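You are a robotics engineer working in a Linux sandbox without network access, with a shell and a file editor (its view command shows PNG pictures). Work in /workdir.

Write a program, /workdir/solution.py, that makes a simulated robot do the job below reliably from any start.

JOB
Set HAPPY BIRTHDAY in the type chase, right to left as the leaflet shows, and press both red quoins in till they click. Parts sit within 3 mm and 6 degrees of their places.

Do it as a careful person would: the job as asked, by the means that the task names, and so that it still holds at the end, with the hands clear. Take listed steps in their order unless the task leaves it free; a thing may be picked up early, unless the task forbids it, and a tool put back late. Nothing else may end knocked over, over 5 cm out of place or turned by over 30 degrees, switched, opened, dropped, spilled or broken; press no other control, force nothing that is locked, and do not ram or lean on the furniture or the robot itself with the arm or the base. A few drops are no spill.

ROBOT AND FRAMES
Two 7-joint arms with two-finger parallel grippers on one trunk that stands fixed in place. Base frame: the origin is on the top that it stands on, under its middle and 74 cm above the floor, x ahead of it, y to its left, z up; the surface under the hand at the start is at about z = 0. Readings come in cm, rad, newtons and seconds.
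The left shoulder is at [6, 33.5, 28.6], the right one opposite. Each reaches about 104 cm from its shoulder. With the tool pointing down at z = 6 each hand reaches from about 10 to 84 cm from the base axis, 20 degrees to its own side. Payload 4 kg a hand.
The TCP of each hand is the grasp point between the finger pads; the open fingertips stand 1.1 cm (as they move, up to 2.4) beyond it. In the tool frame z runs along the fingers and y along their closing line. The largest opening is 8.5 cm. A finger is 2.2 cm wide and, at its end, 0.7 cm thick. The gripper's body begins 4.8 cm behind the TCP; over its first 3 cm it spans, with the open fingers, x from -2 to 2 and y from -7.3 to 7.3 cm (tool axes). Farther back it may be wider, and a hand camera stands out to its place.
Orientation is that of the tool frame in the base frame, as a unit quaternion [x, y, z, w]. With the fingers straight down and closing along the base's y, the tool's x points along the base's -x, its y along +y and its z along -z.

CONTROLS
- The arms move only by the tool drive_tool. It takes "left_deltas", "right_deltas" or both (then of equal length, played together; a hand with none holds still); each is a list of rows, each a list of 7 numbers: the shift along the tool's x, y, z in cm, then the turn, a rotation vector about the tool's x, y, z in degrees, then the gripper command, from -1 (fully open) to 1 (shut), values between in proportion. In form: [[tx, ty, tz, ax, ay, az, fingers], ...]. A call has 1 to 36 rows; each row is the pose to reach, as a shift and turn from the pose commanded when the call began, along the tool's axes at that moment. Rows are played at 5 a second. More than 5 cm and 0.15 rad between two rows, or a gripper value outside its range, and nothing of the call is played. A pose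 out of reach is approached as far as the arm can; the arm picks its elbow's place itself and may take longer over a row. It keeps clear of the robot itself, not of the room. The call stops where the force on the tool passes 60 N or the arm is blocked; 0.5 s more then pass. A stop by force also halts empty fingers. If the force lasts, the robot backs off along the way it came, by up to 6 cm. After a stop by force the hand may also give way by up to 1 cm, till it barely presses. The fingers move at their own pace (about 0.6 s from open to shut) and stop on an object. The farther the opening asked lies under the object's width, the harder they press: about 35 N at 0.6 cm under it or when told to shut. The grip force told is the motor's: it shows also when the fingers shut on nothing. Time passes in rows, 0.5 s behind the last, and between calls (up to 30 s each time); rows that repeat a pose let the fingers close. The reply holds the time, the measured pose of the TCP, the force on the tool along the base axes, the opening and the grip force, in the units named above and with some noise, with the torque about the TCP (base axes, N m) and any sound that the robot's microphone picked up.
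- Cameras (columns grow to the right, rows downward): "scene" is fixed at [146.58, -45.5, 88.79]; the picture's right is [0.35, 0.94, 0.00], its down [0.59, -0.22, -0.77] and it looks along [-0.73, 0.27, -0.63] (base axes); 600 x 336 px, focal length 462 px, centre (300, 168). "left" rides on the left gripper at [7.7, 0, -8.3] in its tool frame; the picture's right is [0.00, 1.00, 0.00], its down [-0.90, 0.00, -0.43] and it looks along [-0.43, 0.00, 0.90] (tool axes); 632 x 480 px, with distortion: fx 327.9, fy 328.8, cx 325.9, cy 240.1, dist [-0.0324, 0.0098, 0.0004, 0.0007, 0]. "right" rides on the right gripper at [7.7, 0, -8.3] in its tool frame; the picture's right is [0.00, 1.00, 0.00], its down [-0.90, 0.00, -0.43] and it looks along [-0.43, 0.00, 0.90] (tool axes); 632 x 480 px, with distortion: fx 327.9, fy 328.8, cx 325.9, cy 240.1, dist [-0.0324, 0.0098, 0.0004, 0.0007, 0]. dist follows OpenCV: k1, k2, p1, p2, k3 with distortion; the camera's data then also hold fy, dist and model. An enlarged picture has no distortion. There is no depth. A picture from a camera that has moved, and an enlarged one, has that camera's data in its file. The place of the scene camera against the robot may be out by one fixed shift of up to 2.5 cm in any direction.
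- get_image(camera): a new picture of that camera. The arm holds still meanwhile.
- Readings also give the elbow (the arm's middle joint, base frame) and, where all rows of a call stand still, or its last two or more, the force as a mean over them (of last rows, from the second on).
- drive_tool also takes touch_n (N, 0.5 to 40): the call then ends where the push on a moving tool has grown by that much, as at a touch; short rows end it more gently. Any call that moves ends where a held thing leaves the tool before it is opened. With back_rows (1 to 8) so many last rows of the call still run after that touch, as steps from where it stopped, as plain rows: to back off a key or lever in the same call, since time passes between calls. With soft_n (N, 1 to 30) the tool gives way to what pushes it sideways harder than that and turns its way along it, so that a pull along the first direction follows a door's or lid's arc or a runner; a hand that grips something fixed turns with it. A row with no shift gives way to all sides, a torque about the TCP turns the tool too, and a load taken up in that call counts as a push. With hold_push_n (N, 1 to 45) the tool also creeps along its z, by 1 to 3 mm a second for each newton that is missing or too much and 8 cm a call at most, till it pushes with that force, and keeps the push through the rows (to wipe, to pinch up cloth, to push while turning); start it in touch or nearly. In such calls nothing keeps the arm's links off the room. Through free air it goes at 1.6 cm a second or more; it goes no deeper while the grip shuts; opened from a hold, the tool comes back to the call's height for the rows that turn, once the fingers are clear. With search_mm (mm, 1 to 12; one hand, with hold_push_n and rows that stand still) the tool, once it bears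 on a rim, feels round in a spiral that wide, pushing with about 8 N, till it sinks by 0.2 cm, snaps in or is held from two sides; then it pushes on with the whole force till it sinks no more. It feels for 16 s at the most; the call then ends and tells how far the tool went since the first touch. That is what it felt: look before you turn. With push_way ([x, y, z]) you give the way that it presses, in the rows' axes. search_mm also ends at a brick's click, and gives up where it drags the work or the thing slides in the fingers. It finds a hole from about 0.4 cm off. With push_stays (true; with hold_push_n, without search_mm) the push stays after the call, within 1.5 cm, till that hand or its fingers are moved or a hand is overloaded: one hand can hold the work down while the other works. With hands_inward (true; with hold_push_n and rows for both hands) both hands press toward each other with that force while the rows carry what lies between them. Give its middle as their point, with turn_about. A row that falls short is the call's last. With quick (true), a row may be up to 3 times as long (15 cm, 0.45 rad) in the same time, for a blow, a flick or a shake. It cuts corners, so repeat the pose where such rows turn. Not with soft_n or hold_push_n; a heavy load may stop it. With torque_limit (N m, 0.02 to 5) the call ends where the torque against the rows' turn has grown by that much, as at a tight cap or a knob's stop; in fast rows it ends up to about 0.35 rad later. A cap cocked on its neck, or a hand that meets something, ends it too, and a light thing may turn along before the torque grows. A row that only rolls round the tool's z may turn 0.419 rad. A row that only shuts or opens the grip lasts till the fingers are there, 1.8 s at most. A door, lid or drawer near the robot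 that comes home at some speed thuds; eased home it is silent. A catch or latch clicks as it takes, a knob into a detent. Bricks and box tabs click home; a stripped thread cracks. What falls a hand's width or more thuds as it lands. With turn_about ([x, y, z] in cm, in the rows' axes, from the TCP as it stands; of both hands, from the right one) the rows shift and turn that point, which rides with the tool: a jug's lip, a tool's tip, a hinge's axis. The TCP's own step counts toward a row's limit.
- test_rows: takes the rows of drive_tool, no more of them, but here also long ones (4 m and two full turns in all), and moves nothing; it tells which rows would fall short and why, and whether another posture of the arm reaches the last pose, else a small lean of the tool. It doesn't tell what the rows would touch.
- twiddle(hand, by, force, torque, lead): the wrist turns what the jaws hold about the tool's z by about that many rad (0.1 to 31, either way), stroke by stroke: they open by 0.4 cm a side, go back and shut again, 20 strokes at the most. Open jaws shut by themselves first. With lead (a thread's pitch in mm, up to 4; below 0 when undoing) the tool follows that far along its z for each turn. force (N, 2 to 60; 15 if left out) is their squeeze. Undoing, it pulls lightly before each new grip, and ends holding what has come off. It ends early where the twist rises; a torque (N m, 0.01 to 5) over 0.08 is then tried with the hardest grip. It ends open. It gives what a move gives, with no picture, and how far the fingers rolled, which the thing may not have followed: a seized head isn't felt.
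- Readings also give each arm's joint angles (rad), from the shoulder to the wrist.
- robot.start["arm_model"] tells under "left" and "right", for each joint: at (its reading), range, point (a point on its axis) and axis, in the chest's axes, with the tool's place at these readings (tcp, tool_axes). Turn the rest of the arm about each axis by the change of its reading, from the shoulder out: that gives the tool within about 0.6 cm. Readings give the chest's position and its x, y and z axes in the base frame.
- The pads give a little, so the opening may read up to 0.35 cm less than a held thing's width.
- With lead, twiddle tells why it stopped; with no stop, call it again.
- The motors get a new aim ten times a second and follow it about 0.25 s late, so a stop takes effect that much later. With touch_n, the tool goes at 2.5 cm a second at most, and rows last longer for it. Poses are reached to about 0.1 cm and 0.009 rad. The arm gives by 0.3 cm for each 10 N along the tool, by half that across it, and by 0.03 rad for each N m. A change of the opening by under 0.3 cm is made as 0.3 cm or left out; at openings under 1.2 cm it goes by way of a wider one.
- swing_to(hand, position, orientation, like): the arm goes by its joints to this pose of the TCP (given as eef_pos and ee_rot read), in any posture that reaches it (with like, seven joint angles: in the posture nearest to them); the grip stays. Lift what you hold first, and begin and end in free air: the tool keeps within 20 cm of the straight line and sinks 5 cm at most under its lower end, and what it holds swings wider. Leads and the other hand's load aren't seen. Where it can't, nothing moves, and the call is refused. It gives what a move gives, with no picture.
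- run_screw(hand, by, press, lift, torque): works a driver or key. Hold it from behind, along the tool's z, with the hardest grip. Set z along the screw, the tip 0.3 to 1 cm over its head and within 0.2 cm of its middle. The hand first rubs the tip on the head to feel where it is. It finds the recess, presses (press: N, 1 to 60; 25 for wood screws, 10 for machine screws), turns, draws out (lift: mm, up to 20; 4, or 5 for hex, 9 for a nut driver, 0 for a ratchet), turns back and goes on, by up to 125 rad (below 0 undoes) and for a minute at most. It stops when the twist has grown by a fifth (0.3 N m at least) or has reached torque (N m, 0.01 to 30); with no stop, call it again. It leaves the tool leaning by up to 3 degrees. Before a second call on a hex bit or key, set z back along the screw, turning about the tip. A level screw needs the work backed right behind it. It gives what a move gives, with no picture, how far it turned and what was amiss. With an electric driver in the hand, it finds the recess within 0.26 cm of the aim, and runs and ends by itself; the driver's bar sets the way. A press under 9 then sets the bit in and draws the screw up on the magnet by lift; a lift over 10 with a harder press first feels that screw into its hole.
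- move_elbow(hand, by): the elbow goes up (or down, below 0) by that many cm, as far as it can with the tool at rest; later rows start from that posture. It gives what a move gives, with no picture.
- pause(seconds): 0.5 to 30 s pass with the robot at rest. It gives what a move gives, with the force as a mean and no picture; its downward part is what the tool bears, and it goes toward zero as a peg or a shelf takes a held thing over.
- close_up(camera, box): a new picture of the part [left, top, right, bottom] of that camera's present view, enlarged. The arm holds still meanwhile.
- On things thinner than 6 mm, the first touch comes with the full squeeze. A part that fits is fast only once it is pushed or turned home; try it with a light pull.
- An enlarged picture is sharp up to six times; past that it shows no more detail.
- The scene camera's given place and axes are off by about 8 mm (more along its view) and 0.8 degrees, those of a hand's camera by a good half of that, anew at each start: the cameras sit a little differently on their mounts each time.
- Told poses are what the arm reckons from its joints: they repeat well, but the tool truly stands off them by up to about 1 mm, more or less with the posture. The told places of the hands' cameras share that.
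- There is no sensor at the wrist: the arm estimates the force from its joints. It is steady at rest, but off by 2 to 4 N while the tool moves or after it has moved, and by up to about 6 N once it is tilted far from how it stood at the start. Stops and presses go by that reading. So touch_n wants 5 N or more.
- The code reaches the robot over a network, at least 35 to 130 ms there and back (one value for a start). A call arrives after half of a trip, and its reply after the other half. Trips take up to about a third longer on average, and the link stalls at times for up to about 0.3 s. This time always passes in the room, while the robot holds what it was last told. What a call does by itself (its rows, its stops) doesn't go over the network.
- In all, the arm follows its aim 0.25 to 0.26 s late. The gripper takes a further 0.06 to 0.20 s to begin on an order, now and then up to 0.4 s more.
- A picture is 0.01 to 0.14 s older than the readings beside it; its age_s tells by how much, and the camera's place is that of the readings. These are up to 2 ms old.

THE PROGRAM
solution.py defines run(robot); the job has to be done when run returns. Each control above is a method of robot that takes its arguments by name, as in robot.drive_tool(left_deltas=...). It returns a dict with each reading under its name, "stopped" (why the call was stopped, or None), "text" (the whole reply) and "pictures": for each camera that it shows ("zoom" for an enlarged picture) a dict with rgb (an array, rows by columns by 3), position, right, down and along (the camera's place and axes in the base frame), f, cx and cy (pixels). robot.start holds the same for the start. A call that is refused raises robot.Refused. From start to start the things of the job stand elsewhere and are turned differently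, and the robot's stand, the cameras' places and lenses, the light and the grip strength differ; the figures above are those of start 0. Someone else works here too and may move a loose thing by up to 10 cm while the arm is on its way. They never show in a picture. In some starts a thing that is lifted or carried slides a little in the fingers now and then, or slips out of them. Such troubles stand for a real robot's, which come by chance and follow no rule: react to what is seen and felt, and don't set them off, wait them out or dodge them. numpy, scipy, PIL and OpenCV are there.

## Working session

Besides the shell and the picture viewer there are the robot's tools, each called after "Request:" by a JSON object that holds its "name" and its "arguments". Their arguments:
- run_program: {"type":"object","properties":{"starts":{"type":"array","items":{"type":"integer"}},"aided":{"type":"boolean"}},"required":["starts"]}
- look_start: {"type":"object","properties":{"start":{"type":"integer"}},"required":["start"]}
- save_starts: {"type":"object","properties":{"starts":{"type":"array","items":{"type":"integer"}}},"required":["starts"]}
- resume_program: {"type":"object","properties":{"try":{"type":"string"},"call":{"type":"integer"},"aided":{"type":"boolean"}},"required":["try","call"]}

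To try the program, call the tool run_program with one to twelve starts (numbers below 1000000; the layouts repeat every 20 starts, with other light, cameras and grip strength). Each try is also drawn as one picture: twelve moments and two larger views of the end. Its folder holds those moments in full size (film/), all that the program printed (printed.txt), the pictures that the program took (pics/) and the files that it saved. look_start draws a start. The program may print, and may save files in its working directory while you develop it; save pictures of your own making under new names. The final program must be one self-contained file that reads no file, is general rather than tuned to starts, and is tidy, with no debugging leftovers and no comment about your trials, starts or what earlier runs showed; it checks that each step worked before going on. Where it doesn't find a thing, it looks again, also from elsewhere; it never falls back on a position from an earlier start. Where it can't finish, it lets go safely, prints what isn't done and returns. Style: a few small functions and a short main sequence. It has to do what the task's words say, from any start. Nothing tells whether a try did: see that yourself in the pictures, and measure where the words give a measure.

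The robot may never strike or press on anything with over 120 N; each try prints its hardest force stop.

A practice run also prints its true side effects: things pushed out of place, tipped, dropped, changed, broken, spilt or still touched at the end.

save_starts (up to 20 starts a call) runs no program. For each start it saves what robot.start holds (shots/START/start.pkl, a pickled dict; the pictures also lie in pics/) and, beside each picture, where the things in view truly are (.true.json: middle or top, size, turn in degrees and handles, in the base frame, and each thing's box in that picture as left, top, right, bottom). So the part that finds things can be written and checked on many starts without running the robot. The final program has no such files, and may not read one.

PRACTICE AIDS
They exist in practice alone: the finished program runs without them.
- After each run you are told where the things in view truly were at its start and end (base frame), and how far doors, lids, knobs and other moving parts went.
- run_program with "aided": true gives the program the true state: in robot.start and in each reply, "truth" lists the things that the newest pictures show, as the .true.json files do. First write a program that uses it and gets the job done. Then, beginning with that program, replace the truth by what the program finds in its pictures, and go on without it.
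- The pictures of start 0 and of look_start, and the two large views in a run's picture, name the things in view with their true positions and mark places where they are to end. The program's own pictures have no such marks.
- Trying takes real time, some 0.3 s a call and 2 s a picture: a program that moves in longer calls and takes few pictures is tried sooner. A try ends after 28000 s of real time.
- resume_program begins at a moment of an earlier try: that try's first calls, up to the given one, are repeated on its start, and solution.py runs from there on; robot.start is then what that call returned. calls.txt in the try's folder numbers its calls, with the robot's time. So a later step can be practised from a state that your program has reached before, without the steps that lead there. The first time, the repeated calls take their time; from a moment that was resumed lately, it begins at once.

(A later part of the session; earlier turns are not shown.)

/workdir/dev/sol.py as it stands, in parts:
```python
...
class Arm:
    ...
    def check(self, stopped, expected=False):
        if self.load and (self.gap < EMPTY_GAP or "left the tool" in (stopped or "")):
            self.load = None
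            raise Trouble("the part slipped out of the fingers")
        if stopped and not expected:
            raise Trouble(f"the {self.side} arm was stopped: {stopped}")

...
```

Request:
{"name": "run_program", "arguments": {"starts": [18,27,10,15], "aided": true}}

```text
start 18: the program ran to its end; ended at 631 s after 419 calls; force stops 0; side effects: type quoin0 is still touched; picture: runs/022_start18/film.png
truly, at the start (base frame, cm): wooden letter h block middle [55.1, 2.5, 1.2], turned -97.0 degrees; wooden letter a block middle [47.4, -24.1, 1.2], turned -41.0 degrees; wooden letter p block middle [46.7, -17.7, 1.2], turned -124.0 degrees; wooden letter p block middle [23.2, 9.3, 1.2], turned 71.0 degrees; wooden letter y block middle [87.2, 3.1, 1.2], turned 54.0 degrees; wooden letter b block middle [82.6, -1.9, 1.2], turned 69.0 degrees; wooden letter i block middle [22.0, -11.0, 1.2], turned 179.0 degrees; wooden letter r block middle [69.6, -26.2, 1.2], turned 79.0 degrees; wooden letter t block middle [38.1, 7.3, 1.2], turned -173.0 degrees; wooden letter h block middle [68.4, -13.9, 1.2], turned 42.0 degrees; wooden letter d block middle [15.3, 12.8, 1.2], turned 131.0 degrees; wooden letter a block middle [29.0, -2.0, 1.2], turned 10.0 degrees; wooden letter y block middle [38.9, -7.5, 1.2], turned -87.0 degrees; red quoin middle [75.6, -3.5, 1.0], turned -107.0 degrees; red quoin middle [77.3, -9.4, 1.0], turned 67.0 degrees; type leaflet middle [55.6, 20.8, 13.3], turned 0.0 degrees
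truly, at the end (base frame, cm): wooden letter h block middle [59.7, -3.2, 2.0], turned 0.0 degrees; wooden letter a block middle [41.5, -20.9, 1.2], turned -37.0 degrees; wooden letter p block middle [54.3, -3.2, 2.0], turned 0.0 degrees; wooden letter p block middle [55.9, -3.2, 2.0], turned 0.0 degrees; wooden letter y block middle [87.2, 3.1, 1.2], turned 54.0 degrees; wooden letter b block middle [82.6, -1.9, 1.2], turned 69.0 degrees; wooden letter i block middle [22.0, -11.0, 1.2], turned 179.0 degrees; wooden letter r block middle [69.6, -26.2, 1.2], turned 79.0 degrees; wooden letter t block middle [38.1, 7.3, 1.2], turned -173.0 degrees; wooden letter h block middle [68.4, -13.9, 1.2], turned 42.0 degrees; wooden letter d block middle [15.3, 12.8, 1.2], turned 131.0 degrees; wooden letter a block middle [57.8, -3.2, 2.0], turned 0.0 degrees; wooden letter y block middle [51.8, -3.2, 2.0], turned -1.0 degrees; red quoin middle [51.0, -3.3, 6.7], turned 177.0 degrees; red quoin middle [77.3, -9.4, 1.0], turned 67.0 degrees; type leaflet middle [55.6, 20.8, 13.3], turned 0.0 degrees
[ 116  164.2   109] TROUBLE the part slipped out of the fingers [52.42 -7.44  8.87]
[ 118  165.8   111]   TRUTH [('p block', [54.0, -9.0, 2.1], -92.0, 55)]
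[ 140  186.7   129] TROUBLE the part couldn't be gripped and lifted [54.27 -8.86  4.74]
[ 190  273.8   183] TROUBLE the part slipped out of the fingers [ 57.   -17.56   5.25]
[ 192  275.4   184]   TRUTH [('p block', [56.8, -17.7, 0.8], 102.0, 90)]
[ 339  543.2   350] ROLLED 0 quoin[ 57.14 -19.14 -83.95]b0.0m0.04 [('red quoin', [57.2, -19.3, 1.0], -84.0, 90)]
[ 417  630.1   410] TROUBLE the part didn't go into the slot [50.5  -3.35  7.09]
[ 419  631.1   411] QUOIN 0 clicked False [('y block', [51.8, -3.2, 2.0], -1.0, 0), ('red quoin', [51.0, -3.4, 6.7], 177.0, 90)]
[ 419  631.1   411] CAP
[ 419  631.1   411] END [5, 0]

start 27: the program ran to its end; ended at 298 s after 192 calls; force stops 0; side effects: none; picture: runs/022_start27/film.png
truly, at the start (base frame, cm): wooden letter h block middle [56.9, -26.5, 1.2], turned 96.0 degrees; wooden letter a block middle [66.2, 6.4, 1.2], turned 97.0 degrees; wooden letter p block middle [19.2, -4.5, 1.2], turned -176.0 degrees; wooden letter p block middle [59.4, 6.9, 1.2], turned 139.0 degrees; wooden letter y block middle [81.0, -6.6, 1.2], turned -28.0 degrees; wooden letter b block middle [66.7, 1.6, 1.2], turned -166.0 degrees; wooden letter i block middle [43.0, -7.1, 1.2], turned 157.0 degrees; wooden letter r block middle [77.4, 0.6, 1.2], turned -92.0 degrees; wooden letter t block middle [36.0, 2.9, 1.2], turned 83.0 degrees; wooden letter h block middle [86.6, -8.8, 1.2], turned -115.0 degrees; wooden letter d block middle [40.9, 0.6, 1.2], turned -31.0 degrees; wooden letter a block middle [52.8, 7.3, 1.2], turned -34.0 degrees; wooden letter y block middle [26.3, -7.0, 1.2], turned -161.0 degrees; red quoin middle [72.1, -4.7, 1.0], turned -26.0 degrees; red quoin middle [68.6, -27.6, 1.0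], turned 130.0 degrees; type leaflet middle [58.7, 22.2, 13.3], turned -2.0 degrees
truly, at the end (base frame, cm): wooden letter h block middle [56.9, -26.5, 1.2], turned 96.0 degrees; wooden letter a block middle [66.2, 6.4, 1.2], turned 97.0 degrees; wooden letter p block middle [55.9, -3.2, 2.0], turned 0.0 degrees; wooden letter p block middle [54.3, -3.2, 2.0], turned 0.0 degrees; wooden letter y block middle [81.0, -6.6, 1.2], turned -28.0 degrees; wooden letter b block middle [66.7, 1.6, 1.2], turned -166.0 degrees; wooden letter i block middle [43.0, -7.1, 1.2], turned 157.0 degrees; wooden letter r block middle [77.4, 0.6, 1.2], turned -92.0 degrees; wooden letter t block middle [36.0, 2.9, 1.2], turned 83.0 degrees; wooden letter h block middle [59.7, -3.2, 2.0], turned 0.0 degrees; wooden letter d block middle [40.9, 0.6, 1.2], turned -31.0 degrees; wooden letter a block middle [57.8, -3.2, 2.0], turned 0.0 degrees; wooden letter y block middle [52.4, -3.2, 2.0], turned 1.0 degrees; red quoin middle [65.1, -19.1, 1.0], turned -16.0 degrees; red quoin middle [68.6, -27.6, 1.0], turned 130.0 degrees; type leaflet middle [58.7, 22.2, 13.3], turned -2.0 degrees
[ 188  285.3   191] TROUBLE the part slipped out of the fingers [ 63.28 -18.55   7.55]
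[ 190  286.9   192]   TRUTH [('red quoin', [65.1, -19.1, 1.0], -16.0, 90)]
Not done (the part slipped out of the fingers). Still to set: quoin B I R T H D A Y quoin
[ 192  297.7   198] END [5, 0]

start 10: the program ran to its end; ended at 412 s after 288 calls; force stops 0; side effects: type quoin0 is still touched; picture: runs/022_start10/film.png
truly, at the start (base frame, cm): wooden letter h block middle [29.9, 9.4, 1.2], turned -54.0 degrees; wooden letter a block middle [78.4, -28.2, 1.2], turned 96.0 degrees; wooden letter p block middle [62.9, 3.6, 1.2], turned 49.0 degrees; wooden letter p block middle [22.2, -14.3, 1.2], turned 88.0 degrees; wooden letter y block middle [85.0, -5.9, 1.2], turned 72.0 degrees; wooden letter b block middle [67.5, -11.2, 1.2], turned 112.0 degrees; wooden letter i block middle [41.6, -22.7, 1.2], turned 64.0 degrees; wooden letter r block middle [70.3, -0.8, 1.2], turned -12.0 degrees; wooden letter t block middle [54.0, -21.9, 1.2], turned -137.0 degrees; wooden letter h block middle [56.9, 6.9, 1.2], turned 160.0 degrees; wooden letter d block middle [37.9, 4.0, 1.2], turned -110.0 degrees; wooden letter a block middle [32.5, -3.8, 1.2], turned 29.0 degrees; wooden letter y block middle [21.8, 2.0, 1.2], turned 13.0 degrees; red quoin middle [69.5, 5.6, 1.0], turned 60.0 degrees; red quoin middle [78.3, -7.1, 1.0], turned 130.0 degrees; type leaflet middle [62.7, 21.2, 13.3], turned -3.0 degrees
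truly, at the end (base frame, cm): wooden letter h block middle [59.7, -3.2, 2.0], turned 0.0 degrees; wooden letter a block middle [78.4, -28.2, 1.2], turned 96.0 degrees; wooden letter p block middle [54.3, -3.2, 2.0], turned 0.0 degrees; wooden letter p block middle [55.9, -3.2, 2.0], turned 0.0 degrees; wooden letter y block middle [85.0, -5.9, 1.2], turned 72.0 degrees; wooden letter b block middle [67.5, -11.2, 1.2], turned 112.0 degrees; wooden letter i block middle [41.6, -22.7, 1.2], turned 64.0 degrees; wooden letter r block middle [70.3, -0.8, 1.2], turned -12.0 degrees; wooden letter t block middle [54.0, -21.9, 1.2], turned -137.0 degrees; wooden letter h block middle [56.9, 6.9, 1.2], turned 160.0 degrees; wooden letter d block middle [37.9, 4.0, 1.2], turned -110.0 degrees; wooden letter a block middle [57.8, -3.2, 2.0], turned 0.0 degrees; wooden letter y block middle [52.4, -3.2, 2.0], turned 0.0 degrees; red quoin middle [50.8, -3.4, 6.7], turned 0.0 degrees; red quoin middle [78.3, -7.1, 1.0], turned 130.0 degrees; wooden letter e block middle [72.3, -11.9, 1.2], turned 2.0 degrees
[ 178  252.2   170] ROLLED 0 quoin[  38.53   -6.19 -143.69]b0.0m0.03 [('red quoin', [38.4, -6.3, 1.0], 37.0, 90)]
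[ 204  300.4   197] ROLLED 1 quoin[  38.62  -11.18 -142.83]b0.0m0.01 []
[ 286  411.2   271] TROUBLE the part didn't go into the slot [50.44 -3.44  7.04]
[ 288  412.2   272] QUOIN 0 clicked False [('red quoin', [50.8, -3.4, 6.7], 0.0, 180)]
[ 288  412.2   272] CAP
[ 288  412.2   272] END [5, 0]

start 15: the program ran to its end; ended at 262 s after 179 calls; force stops 0; side effects: none; picture: runs/022_start15/film.png
truly, at the start (base frame, cm): wooden letter h block middle [46.8, -23.1, 1.2], turned -98.0 degrees; wooden letter a block middle [85.6, -12.3, 1.2], turned 158.0 degrees; wooden letter p block middle [34.2, -0.3, 1.2], turned 39.0 degrees; wooden letter p block middle [50.2, 7.0, 1.2], turned -142.0 degrees; wooden letter y block middle [75.5, 14.1, 1.2], turned 50.0 degrees; wooden letter b block middle [49.5, -13.8, 1.2], turned -37.0 degrees; wooden letter i block middle [54.6, -19.9, 1.2], turned 174.0 degrees; wooden letter r block middle [67.9, 7.3, 1.2], turned 66.0 degrees; wooden letter t block middle [31.5, -18.9, 1.2], turned -148.0 degrees; wooden letter h block middle [73.8, -4.1, 1.2], turned 73.0 degrees; wooden letter d block middle [55.6, 3.3, 1.2], turned 38.0 degrees; wooden letter a block middle [21.6, 12.8, 1.2], turned -9.0 degrees; wooden letter y block middle [27.3, -0.8, 1.2], turned 178.0 degrees; red quoin middle [73.1, 1.2, 1.0], turned -26.0 degrees; red quoin middle [81.9, -19.8, 1.0], turned -31.0 degrees; type leaflet middle [51.3, 23.3, 13.3], turned 0.0 degrees
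truly, at the end (base frame, cm): wooden letter h block middle [59.7, -3.2, 2.0], turned 0.0 degrees; wooden letter a block middle [57.8, -3.2, 2.0], turned 0.0 degrees; wooden letter p block middle [55.9, -3.2, 2.0], turned 0.0 degrees; wooden letter p block middle [54.3, -3.2, 2.0], turned 0.0 degrees; wooden letter y block middle [75.5, 14.1, 1.2], turned 50.0 degrees; wooden letter b block middle [49.5, -13.8, 1.2], turned -37.0 degrees; wooden letter i block middle [54.6, -19.9, 1.2], turned 174.0 degrees; wooden letter r block middle [67.9, 7.3, 1.2], turned 66.0 degrees; wooden letter t block middle [31.5, -18.9, 1.2], turned -148.0 degrees; wooden letter h block middle [73.8, -4.1, 1.2], turned 73.0 degrees; wooden letter d block middle [55.6, 3.3, 1.2], turned 38.0 degrees; wooden letter a block middle [21.6, 12.8, 1.2], turned -9.0 degrees; wooden letter y block middle [52.4, -3.2, 2.0], turned 0.0 degrees; red quoin middle [69.3, -14.2, 1.0], turned -27.0 degrees; red quoin middle [81.9, -19.8, 1.0], turned -31.0 degrees; type leaflet middle [51.3, 23.3, 13.3], turned 0.0 degrees
[ 175  248.2   172] TROUBLE the part slipped out of the fingers [ 65.58 -14.33   8.24]
[ 177  249.8   173]   TRUTH [('red quoin', [69.3, -14.2, 1.0], -27.0, 90)]
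Not done (the part slipped out of the fingers). Still to set: quoin B I R T H D A Y quoin
[ 179  261.9   180] END [5, 0]
```

```bash
cd /workdir
grep -v "  verify\|swing " runs/022_start18/log.txt | awk '/^\[ (11[6-9]|1[2-9][0-9]|2[0-5][0-9]) /' | cut -c1-210 | grep -v "aim_camera\|read_block" | head -120
```

```text
[ 116  164.2   109]   TEXT swing_to ['stopped (right hand): the held thing left the tool; the commanded pose is now the measured one']
[ 116  164.2   109] TROUBLE the part slipped out of the fingers [52.42 -7.44  8.87]
[ 118  165.8   111]   TRUTH [('p block', [54.0, -9.0, 2.1], -92.0, 55)]
[ 119  166.6   111]     drive r [52.42 -7.44  9.2 ] at [ 0.02 -0.04 -0.01] F [-0.8 -1.4 -2.8] gap 0.0  
[ 121  169.8   113]     drive r [ 55.04 -11.97  17.01] at [-0.01  0.03 -0.02] F [ 0.   0.  -1.4] gap 8.53  
[ 125  169.8   116] < measure_chase True [55.07 -5.97] -0.01 
[ 125  169.8   116] < look_down None[54.22 -8.77 -0.01]b1.8m1.00 None[ 68.63 -13.92   0.  ]b0.0m1.00[2.8 2.8] None[82.15 -1.93  0.  ]b0.0m1.00[2.8 2.8] None[87.4   2.82  0.  ]b0.0m1.00[2.8 2.8] None[89.95 19.64
[ 129  172.4   119] < measure_chase True [55.06 -5.95] -0.01 
[ 129  172.4   119] < look_down None[54.07 -8.75 -0.01]b1.8m1.00 None[82.15 -1.93  0.  ]b0.0m1.00[2.8 2.8] None[87.4   2.82  0.  ]b0.0m1.00[2.8 2.8] None[89.95 19.64  0.  ]b0.0m1.00[2.8 2.8] None[ 73.04 -10.8  
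[ 129  172.4   119] > seek 
[ 133  174.7   122] < measure_chase True [55.08 -5.98] -0.05 
[ 133  174.7   122] < look_down None[54.15 -8.78 -0.05]b1.8m1.00 None[82.15 -1.93  0.  ]b0.0m1.00[2.8 2.8] None[87.4   2.82  0.  ]b0.0m1.00[2.8 2.8] None[89.95 19.64  0.  ]b0.0m1.00[2.8 2.8] None[ 72.71 -11.07 
[ 133  174.7   122] > pick_up_stray  None[54.15 -8.78 -0.05]b1.8m1.00
[ 135  180.4   125]     drive r [54.15 -8.78  9.15] at [-0.02 -0.   -0.  ] F [-1.3 -1.8 -1.2] gap 5.83  
[ 135  180.4   125] < hover_over (G(right tw0 ln0 sh0.00 pl1.2 fetch) None[54.15 -8.78 -0.05]b0.8m1.00) 
[ 135  180.4   125] > take  G(right tw0 ln0 sh0.00 pl1.2 fetch) None[54.15 -8.78 -0.05]b0.8m1.00
[ 136  181.3   126]     drive r [54.15 -8.78  9.15] at [-0.02 -0.   -0.01] F [-1.2 -1.7 -1.2] gap 4.84  
[ 137  182.3   126]     drive r [54.15 -8.78  6.35] at [ 0.06  0.03 -0.02] F [-1.7 -1.3 -0.5] gap 4.84  
[ 138  184.0   127]     drive r [54.15 -8.78  4.35] at [-0.07 -0.   -0.04] F [-0.8  0.4 -0.8] gap 4.84  t7
[ 139  185.2   128]     drive r [54.15 -8.78  4.35] at [ 0.13 -0.1   0.43] F [-2.1 -3.5  8.5] gap 0.0  
[ 140  186.7   129]     drive r [54.15 -8.78  4.35] at [ 0.12 -0.08  0.39] F [-1.5 -0.9 -1. ] gap 4.81  
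[ 140  186.7   129] TROUBLE the part couldn't be gripped and lifted [54.27 -8.86  4.74]
[ 141  187.9   129]     drive r [54.15 -8.78  9.2 ] at [0.01 0.03 0.06] F [-0.9 -1.2 -1.3] gap 4.81  
[ 143  191.6   131]     drive r [ 58.8  -11.48  17.01] at [-0.   -0.03  0.01] F [-1.6 -0.7 -1.2] gap 8.53  
[ 145  191.6   133] < measure_chase True [55.06 -5.93] 0.00 
[ 145  191.6   133] < look_down None[54.19 -8.73  0.  ]b1.8m1.00 None[82.15 -1.93  0.  ]b0.0m1.00[2.8 2.8] None[87.4   2.82  0.  ]b0.0m1.00[2.8 2.8] None[89.95 19.64  0.  ]b0.0m1.00[2.8 2.8] None[54.19 -8.73  0
[ 147  193.6   134] < measure_chase True [55.04 -5.92] 0.01 
[ 147  193.6   134] < look_down None[54.16 -8.72  0.01]b1.8m1.00 None[82.15 -1.93  0.  ]b0.0m1.00[2.8 2.8] None[87.4   2.82  0.  ]b0.0m1.00[2.8 2.8] None[89.95 19.64  0.  ]b0.0m1.00[2.8 2.8] None[54.16 -8.72  0
[ 147  193.6   134] > seek 
[ 149  195.2   136] < measure_chase True [55.03 -5.95] 0.03 
[ 149  195.2   136] < look_down None[54.16 -8.75  0.03]b1.8m1.00 None[82.15 -1.93  0.  ]b0.0m1.00[2.8 2.8] None[87.4   2.82  0.  ]b0.0m1.00[2.8 2.8] None[89.95 19.64  0.  ]b0.0m1.00[2.8 2.8] None[54.16 -8.75  0
[ 149  195.2   136] > pick_up_stray  None[54.16 -8.75  0.03]b1.8m1.00
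[ 151  199.7   139]     drive r [54.16 -8.75  9.15] at [-0.04  0.03 -0.02] F [ 0.1  0.5 -0.4] gap 5.8  
[ 151  199.7   139] < hover_over (G(right tw0 ln0 sh0.00 pl1.2 fetch) None[54.16 -8.75  0.03]b0.8m1.00) 
[ 151  199.7   139] > take  G(right tw0 ln0 sh0.00 pl1.2 fetch) None[54.16 -8.75  0.03]b0.8m1.00
[ 152  200.8   140]     drive r [54.16 -8.75  9.15] at [-0.04  0.03 -0.03] F [ 0.2  0.4 -0.3] gap 4.81  
[ 153  201.8   140]     drive r [54.16 -8.75  6.35] at [-0.01 -0.03 -0.03] F [-1.2 -1.1  0. ] gap 4.81  
[ 154  203.5   141]     drive r [54.16 -8.75  4.35] at [-0.05 -0.01 -0.02] F [-0.9 -1.4  0. ] gap 4.81  t7
[ 155  204.7   142]     drive r [54.16 -8.75  4.35] at [-0.05 -0.01  0.  ] F [-1.  -1.2  0.2] gap 2.32  
[ 156  206.6   143]     drive r [54.11 -8.76  5.85] at [ 0.02 -0.01 -0.02] F [-1.3 -0.4 -0.7] gap 2.32  t30
[ 157  207.6   144]     drive r [54.16 -8.75  9.15] at [ 0.03 -0.02  0.05] F [-1.  -0.7 -1.9] gap 2.32  
[ 157  207.6   144] > put_down 
[ 159  209.6   146]     drive r [ 54.5  -18.     6.55] at [-0.02 -0.06 -0.01] F [-0.8 -1.1 -2.2] gap 2.32  
[ 160  212.3   148]     drive r [ 54.5  -18.     2.55] at [ 0.01 -0.03  1.  ] F [-0.1 -0.8 -0.5] gap 2.32 TOUCH t6
[ 161  213.2   148]     drive r [ 54.5  -18.     3.55] at [ 0.01 -0.03 -0.01] F [-0.1 -0.8 -0.9] gap 3.71  
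[ 162  214.4   149]     drive r [ 54.5  -18.     8.35] at [ 0.02 -0.02  0.04] F [-0.5 -1.4 -0.2] gap 3.71  
[ 162  214.4   149] > seek 
[ 164  223.9   153]     drive r [77.62 -4.55 17.01] at [ 0.   -0.02  0.01] F [-1.1  0.  -0.4] gap 8.53  
[ 167  223.9   155] < look_down None None[89.95 19.64  0.  ]b0.0m1.00[2.8 2.8] None[ 54.5  -18.     0.03]b0.0m1.00[2.4 3.6] TRUE [('b block', [82.6, -1.9, 1.2], 69.0, 0)]
[ 167  223.9   155] > seek 
[ 169  229.4   158] < look_down None None[ 54.5  -18.     0.03]b0.0m1.00[2.4 3.6] TRUE []
[ 169  229.4   158] > seek 
[ 172  233.0   161] < look_down None[ 54.63 -17.85   0.  ]b0.0m1.00 None[ 54.63 -17.85   0.  ]b0.0m1.00[2.48 2.24] TRUE [('p block', [54.5, -18.0, 0.8], 90.0, 90)]
[ 172  233.0   161] > pick_up_stray  None[ 54.63 -17.85   0.  ]b0.0m1.00
[ 178  248.9   169] < darkest_on_side 0.7325504 
[ 178  248.9   169] < darkest_on_side 0.34205478 
[ 178  248.9   169] < darkest_on_side 0.5085015 
[ 181  260.1   174]     drive r [ 54.63 -19.26   7.53] at [-0.01 -0.03  0.02] F [ 0.7  0.6 -1.6] gap 4.73  
[ 181  260.1   174] < hover_over (G(right tw450 ln-30 sh-0.67 pl1.2 fetch) None[ 54.63 -17.85   0.  ]b-0.4m1.00) 
[ 181  260.1   174] > take  G(right tw450 ln-30 sh-0.67 pl1.2 fetch) None[ 54.63 -17.85   0.  ]b-0.4m1.00
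[ 182  261.1   174]     drive r [ 54.63 -19.26   7.53] at [-0.    0.01 -0.01] F [ 0.4  0.1 -0.5] gap 3.71  
[ 183  262.0   175]     drive r [ 54.63 -19.26   4.73] at [-0.06 -0.01 -0.07] F [ 1.3 -0.4 -1. ] gap 3.71  
[ 184  263.8   175]     drive r [ 54.63 -19.26   2.73] at [ 0.01 -0.   -0.02] F [ 0.7 -1.5 -0.4] gap 3.71  t7
[ 185  264.7   176]     drive r [ 54.63 -19.26   2.73] at [ 0.02 -0.01 -0.03] F [ 0.8 -1.5 -0.4] gap 2.41  
[ 186  265.9   177]     drive r [ 54.63 -19.26   7.53] at [-0.05 -0.    0.03] F [-0.1  0.4 -0.8] gap 2.41  
[ 186  265.9   177] > put_down 
[ 189  273.2   183]     drive r [ 57.   -17.57   5.52] at [0.02 0.03 0.03] F [-3.5 -0.1 -0.3] gap 2.32  
[ 190  273.8   183]   TEXT drive_tool ['stopped in row 1 (right hand): the held thing left the tool; the commanded pose is now the measured one']
[ 190  273.8   183] TROUBLE the part slipped out of the fingers [ 57.   -17.56   5.25]
[ 192  275.4   184]   TRUTH [('p block', [56.8, -17.7, 0.8], 102.0, 90)]
[ 192  275.4   184]     drive r [ 57.   -17.57   1.52] at [0.   0.01 3.73] F [-3.5  0.6 -0.9] gap 0.0  t6
[ 193  276.4   185]     drive r [ 57.   -17.57   9.2 ] at [-0.02 -0.03 -0.02] F [-3.2  0.1 -3.6] gap 0.0  
[ 195  280.2   187]     drive r [ 57.   -12.33  17.01] at [-0.01  0.05 -0.01] F [-2.  -2.1 -1.7] gap 8.53  
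[ 198  280.2   189] < look_down None[ 56.78 -17.67  10.3 ]b0.0m1.00 None[ 56.78 -17.67  10.3 ]b0.0m1.00[2.55 2.34] TRUE [('p block', [56.8, -17.7, 0.8], 102.0, 90)]
[ 201  283.1   192] < measure_chase True [54.9 -5.9] -0.03 
[ 201  283.1   192] < look_down None None[ 56.75 -17.85  10.62]b0.0m1.00[2.54 2.29] TRUE [('p block', [55.9, -3.2, 2.0], 0.0, 0), ('a block', [57.8, -3.2, 2.0], 0.0, 0)]
[ 201  283.1   192] > seek 
[ 204  285.9   195] < look_down None None[ 56.75 -17.85  10.62]b0.0m1.00[2.54 2.29] TRUE [('y block', [38.9, -7.5, 1.2], -87.0, 0)]
[ 204  285.9   195] > seek 
[ 207  288.6   197] < look_down None None[ 56.75 -17.85  10.62]b0.0m1.00[2.54 2.29] TRUE [('i block', [22.0, -11.0, 1.2], 179.0, 0)]
[ 207  288.6   197] > seek 
[ 209  291.4   199] < look_down None None[ 56.75 -17.85  10.62]b0.0m1.00[2.54 2.29] TRUE []
[ 209  291.4   199] > seek 
[ 212  321.3   212] < look_down None None[ 56.75 -17.85  10.62]b0.0m1.00[2.54 2.29] TRUE []
[ 212  321.3   212] > seek 
[ 215  352.6   225] < look_down None None[ 56.75 -17.85  10.62]b0.0m1.00[2.54 2.29] TRUE []
[ 215  352.6   225] > seek 
[ 218  355.1   228] < look_down None None[ 55.78 -17.7   90.  ]b0.0m1.00[2.72 1.2 ] TRUE []
[ 218  355.1   228] > seek 
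[ 221  358.7   231] < look_down None None[ 56.74 -17.73  10.62]b0.0m1.00[2.6  2.79] TRUE []
[ 221  358.7   231] > seek 
[ 224  362.3   234] < look_down None None[ 58.25 -17.85   0.  ]b0.0m1.00[2.8 2.8] TRUE []
[ 224  362.3   234] > seek 
[ 228  365.6   237] < look_down None None[ 56.9  -17.53   0.  ]b0.0m1.00[2.8 2.8] TRUE []
[ 228  365.6   237] > seek 
[ 230  370.2   240] < look_down None None[ 56.9  -17.53   0.  ]b0.0m1.00[2.8 2.8] TRUE []
[ 230  370.2   240] > seek 
[ 232  372.7   242] < look_down None None[ 56.9  -17.53   0.  ]b0.0m1.00[2.8 2.8] TRUE []
[ 232  372.7   242] > seek 
[ 234  376.9   244] < look_down None None[ 56.9  -17.53   0.  ]b0.0m1.00[2.8 2.8] TRUE []
[ 234  376.9   244] > seek 
[ 236  382.5   247] < look_down None None[ 56.9  -17.53   0.  ]b0.0m1.00[2.8 2.8] TRUE []
[ 236  382.5   247] > seek 
[ 239  384.5   249] < look_down None None[ 57.   -17.42   0.  ]b0.0m1.00[2.8 2.8] TRUE []
[ 239  384.5   249] > seek 
[ 242  388.5   252] < look_down None[ 56.77 -17.73  10.3 ]b0.0m1.00 None[ 56.77 -17.73  10.3 ]b0.0m1.00[2.55 2.33] TRUE [('p block', [56.8, -17.7, 0.8], 102.0, 90)]
[ 242  388.5   252] > pick_up_stray  None[ 56.77 -17.73  10.3 ]b0.0m1.00
[ 248  403.1   260] < darkest_on_side 0.80915624 
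[ 248  403.1   260] < darkest_on_side 0.16330823 
[ 248  403.1   260] < darkest_on_side 0.46498802 
[ 250  410.1   262]     drive r [ 56.51 -16.3    7.53] at [ 0.05 -0.01 -0.02] F [-2.6 -0.1 -0.7] gap 4.73  
[ 250  410.1   262] < hover_over (G(right tw270 ln-30 sh-0.72 pl1.2 fetch) None[ 56.77 -17.73  10.3 ]b-0.4m1.00) 
[ 250  410.1   262] > take  G(right tw270 ln-30 sh-0.72 pl1.2 fetch) None[ 56.77 -17.73  10.3 ]b-0.4m1.00
[ 251  411.1   263]     drive r [ 56.51 -16.3    7.53] at [ 0.05 -0.01 -0.03] F [-2.5 -0.1 -0.8] gap 3.71  
[ 252  412.0   263]     drive r [ 56.51 -16.3    4.73] at [-0.   -0.06 -0.03] F [-2.1 -1.5  0.2] gap 3.71  
[ 253  413.8   264]     drive r [ 56.51 -16.3    2.73] at [-0.   -0.03  0.  ] F [-1.3 -1.4 -0.2] gap 3.71  t7
[ 254  414.9   264]     drive r [ 56.51 -16.3    2.73] at [ 0.01 -0.02  0.01] F [-1.5 -1.2  0.1] gap 2.41  
[ 255  416.1   265]     drive r [ 56.51 -16.3    7.53] at [-0.02  0.01 -0.04] F [-1.4 -0.3 -1.9] gap 2.41  
[ 255  416.1   265] > put_down 
[ 256  416.1   266]   REFUSED swing_to right [ 59.19 -17.77   7.32] it found no way there; nothing moved
```

```bash
cd /workdir && wc -l src/* && cat build.sh
```

```text
  105 src/a_head.py
  158 src/b_view.py
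  172 src/c_find.py
  207 src/d_arm.py
  188 src/e_move.py
  343 src/f_job.py
  101 src/z_debug.py
 1274 total
#!/bin/bash
# build.sh [final]
cd /workdir
cat src/[a-y]_*.py > dev/sol.py
if [ "$1" = final ]; then cp dev/sol.py solution.py; else cat dev/sol.py src/z_debug.py $1 > solution.py; fi
python3 -m py_compile solution.py && wc -l solution.py
```

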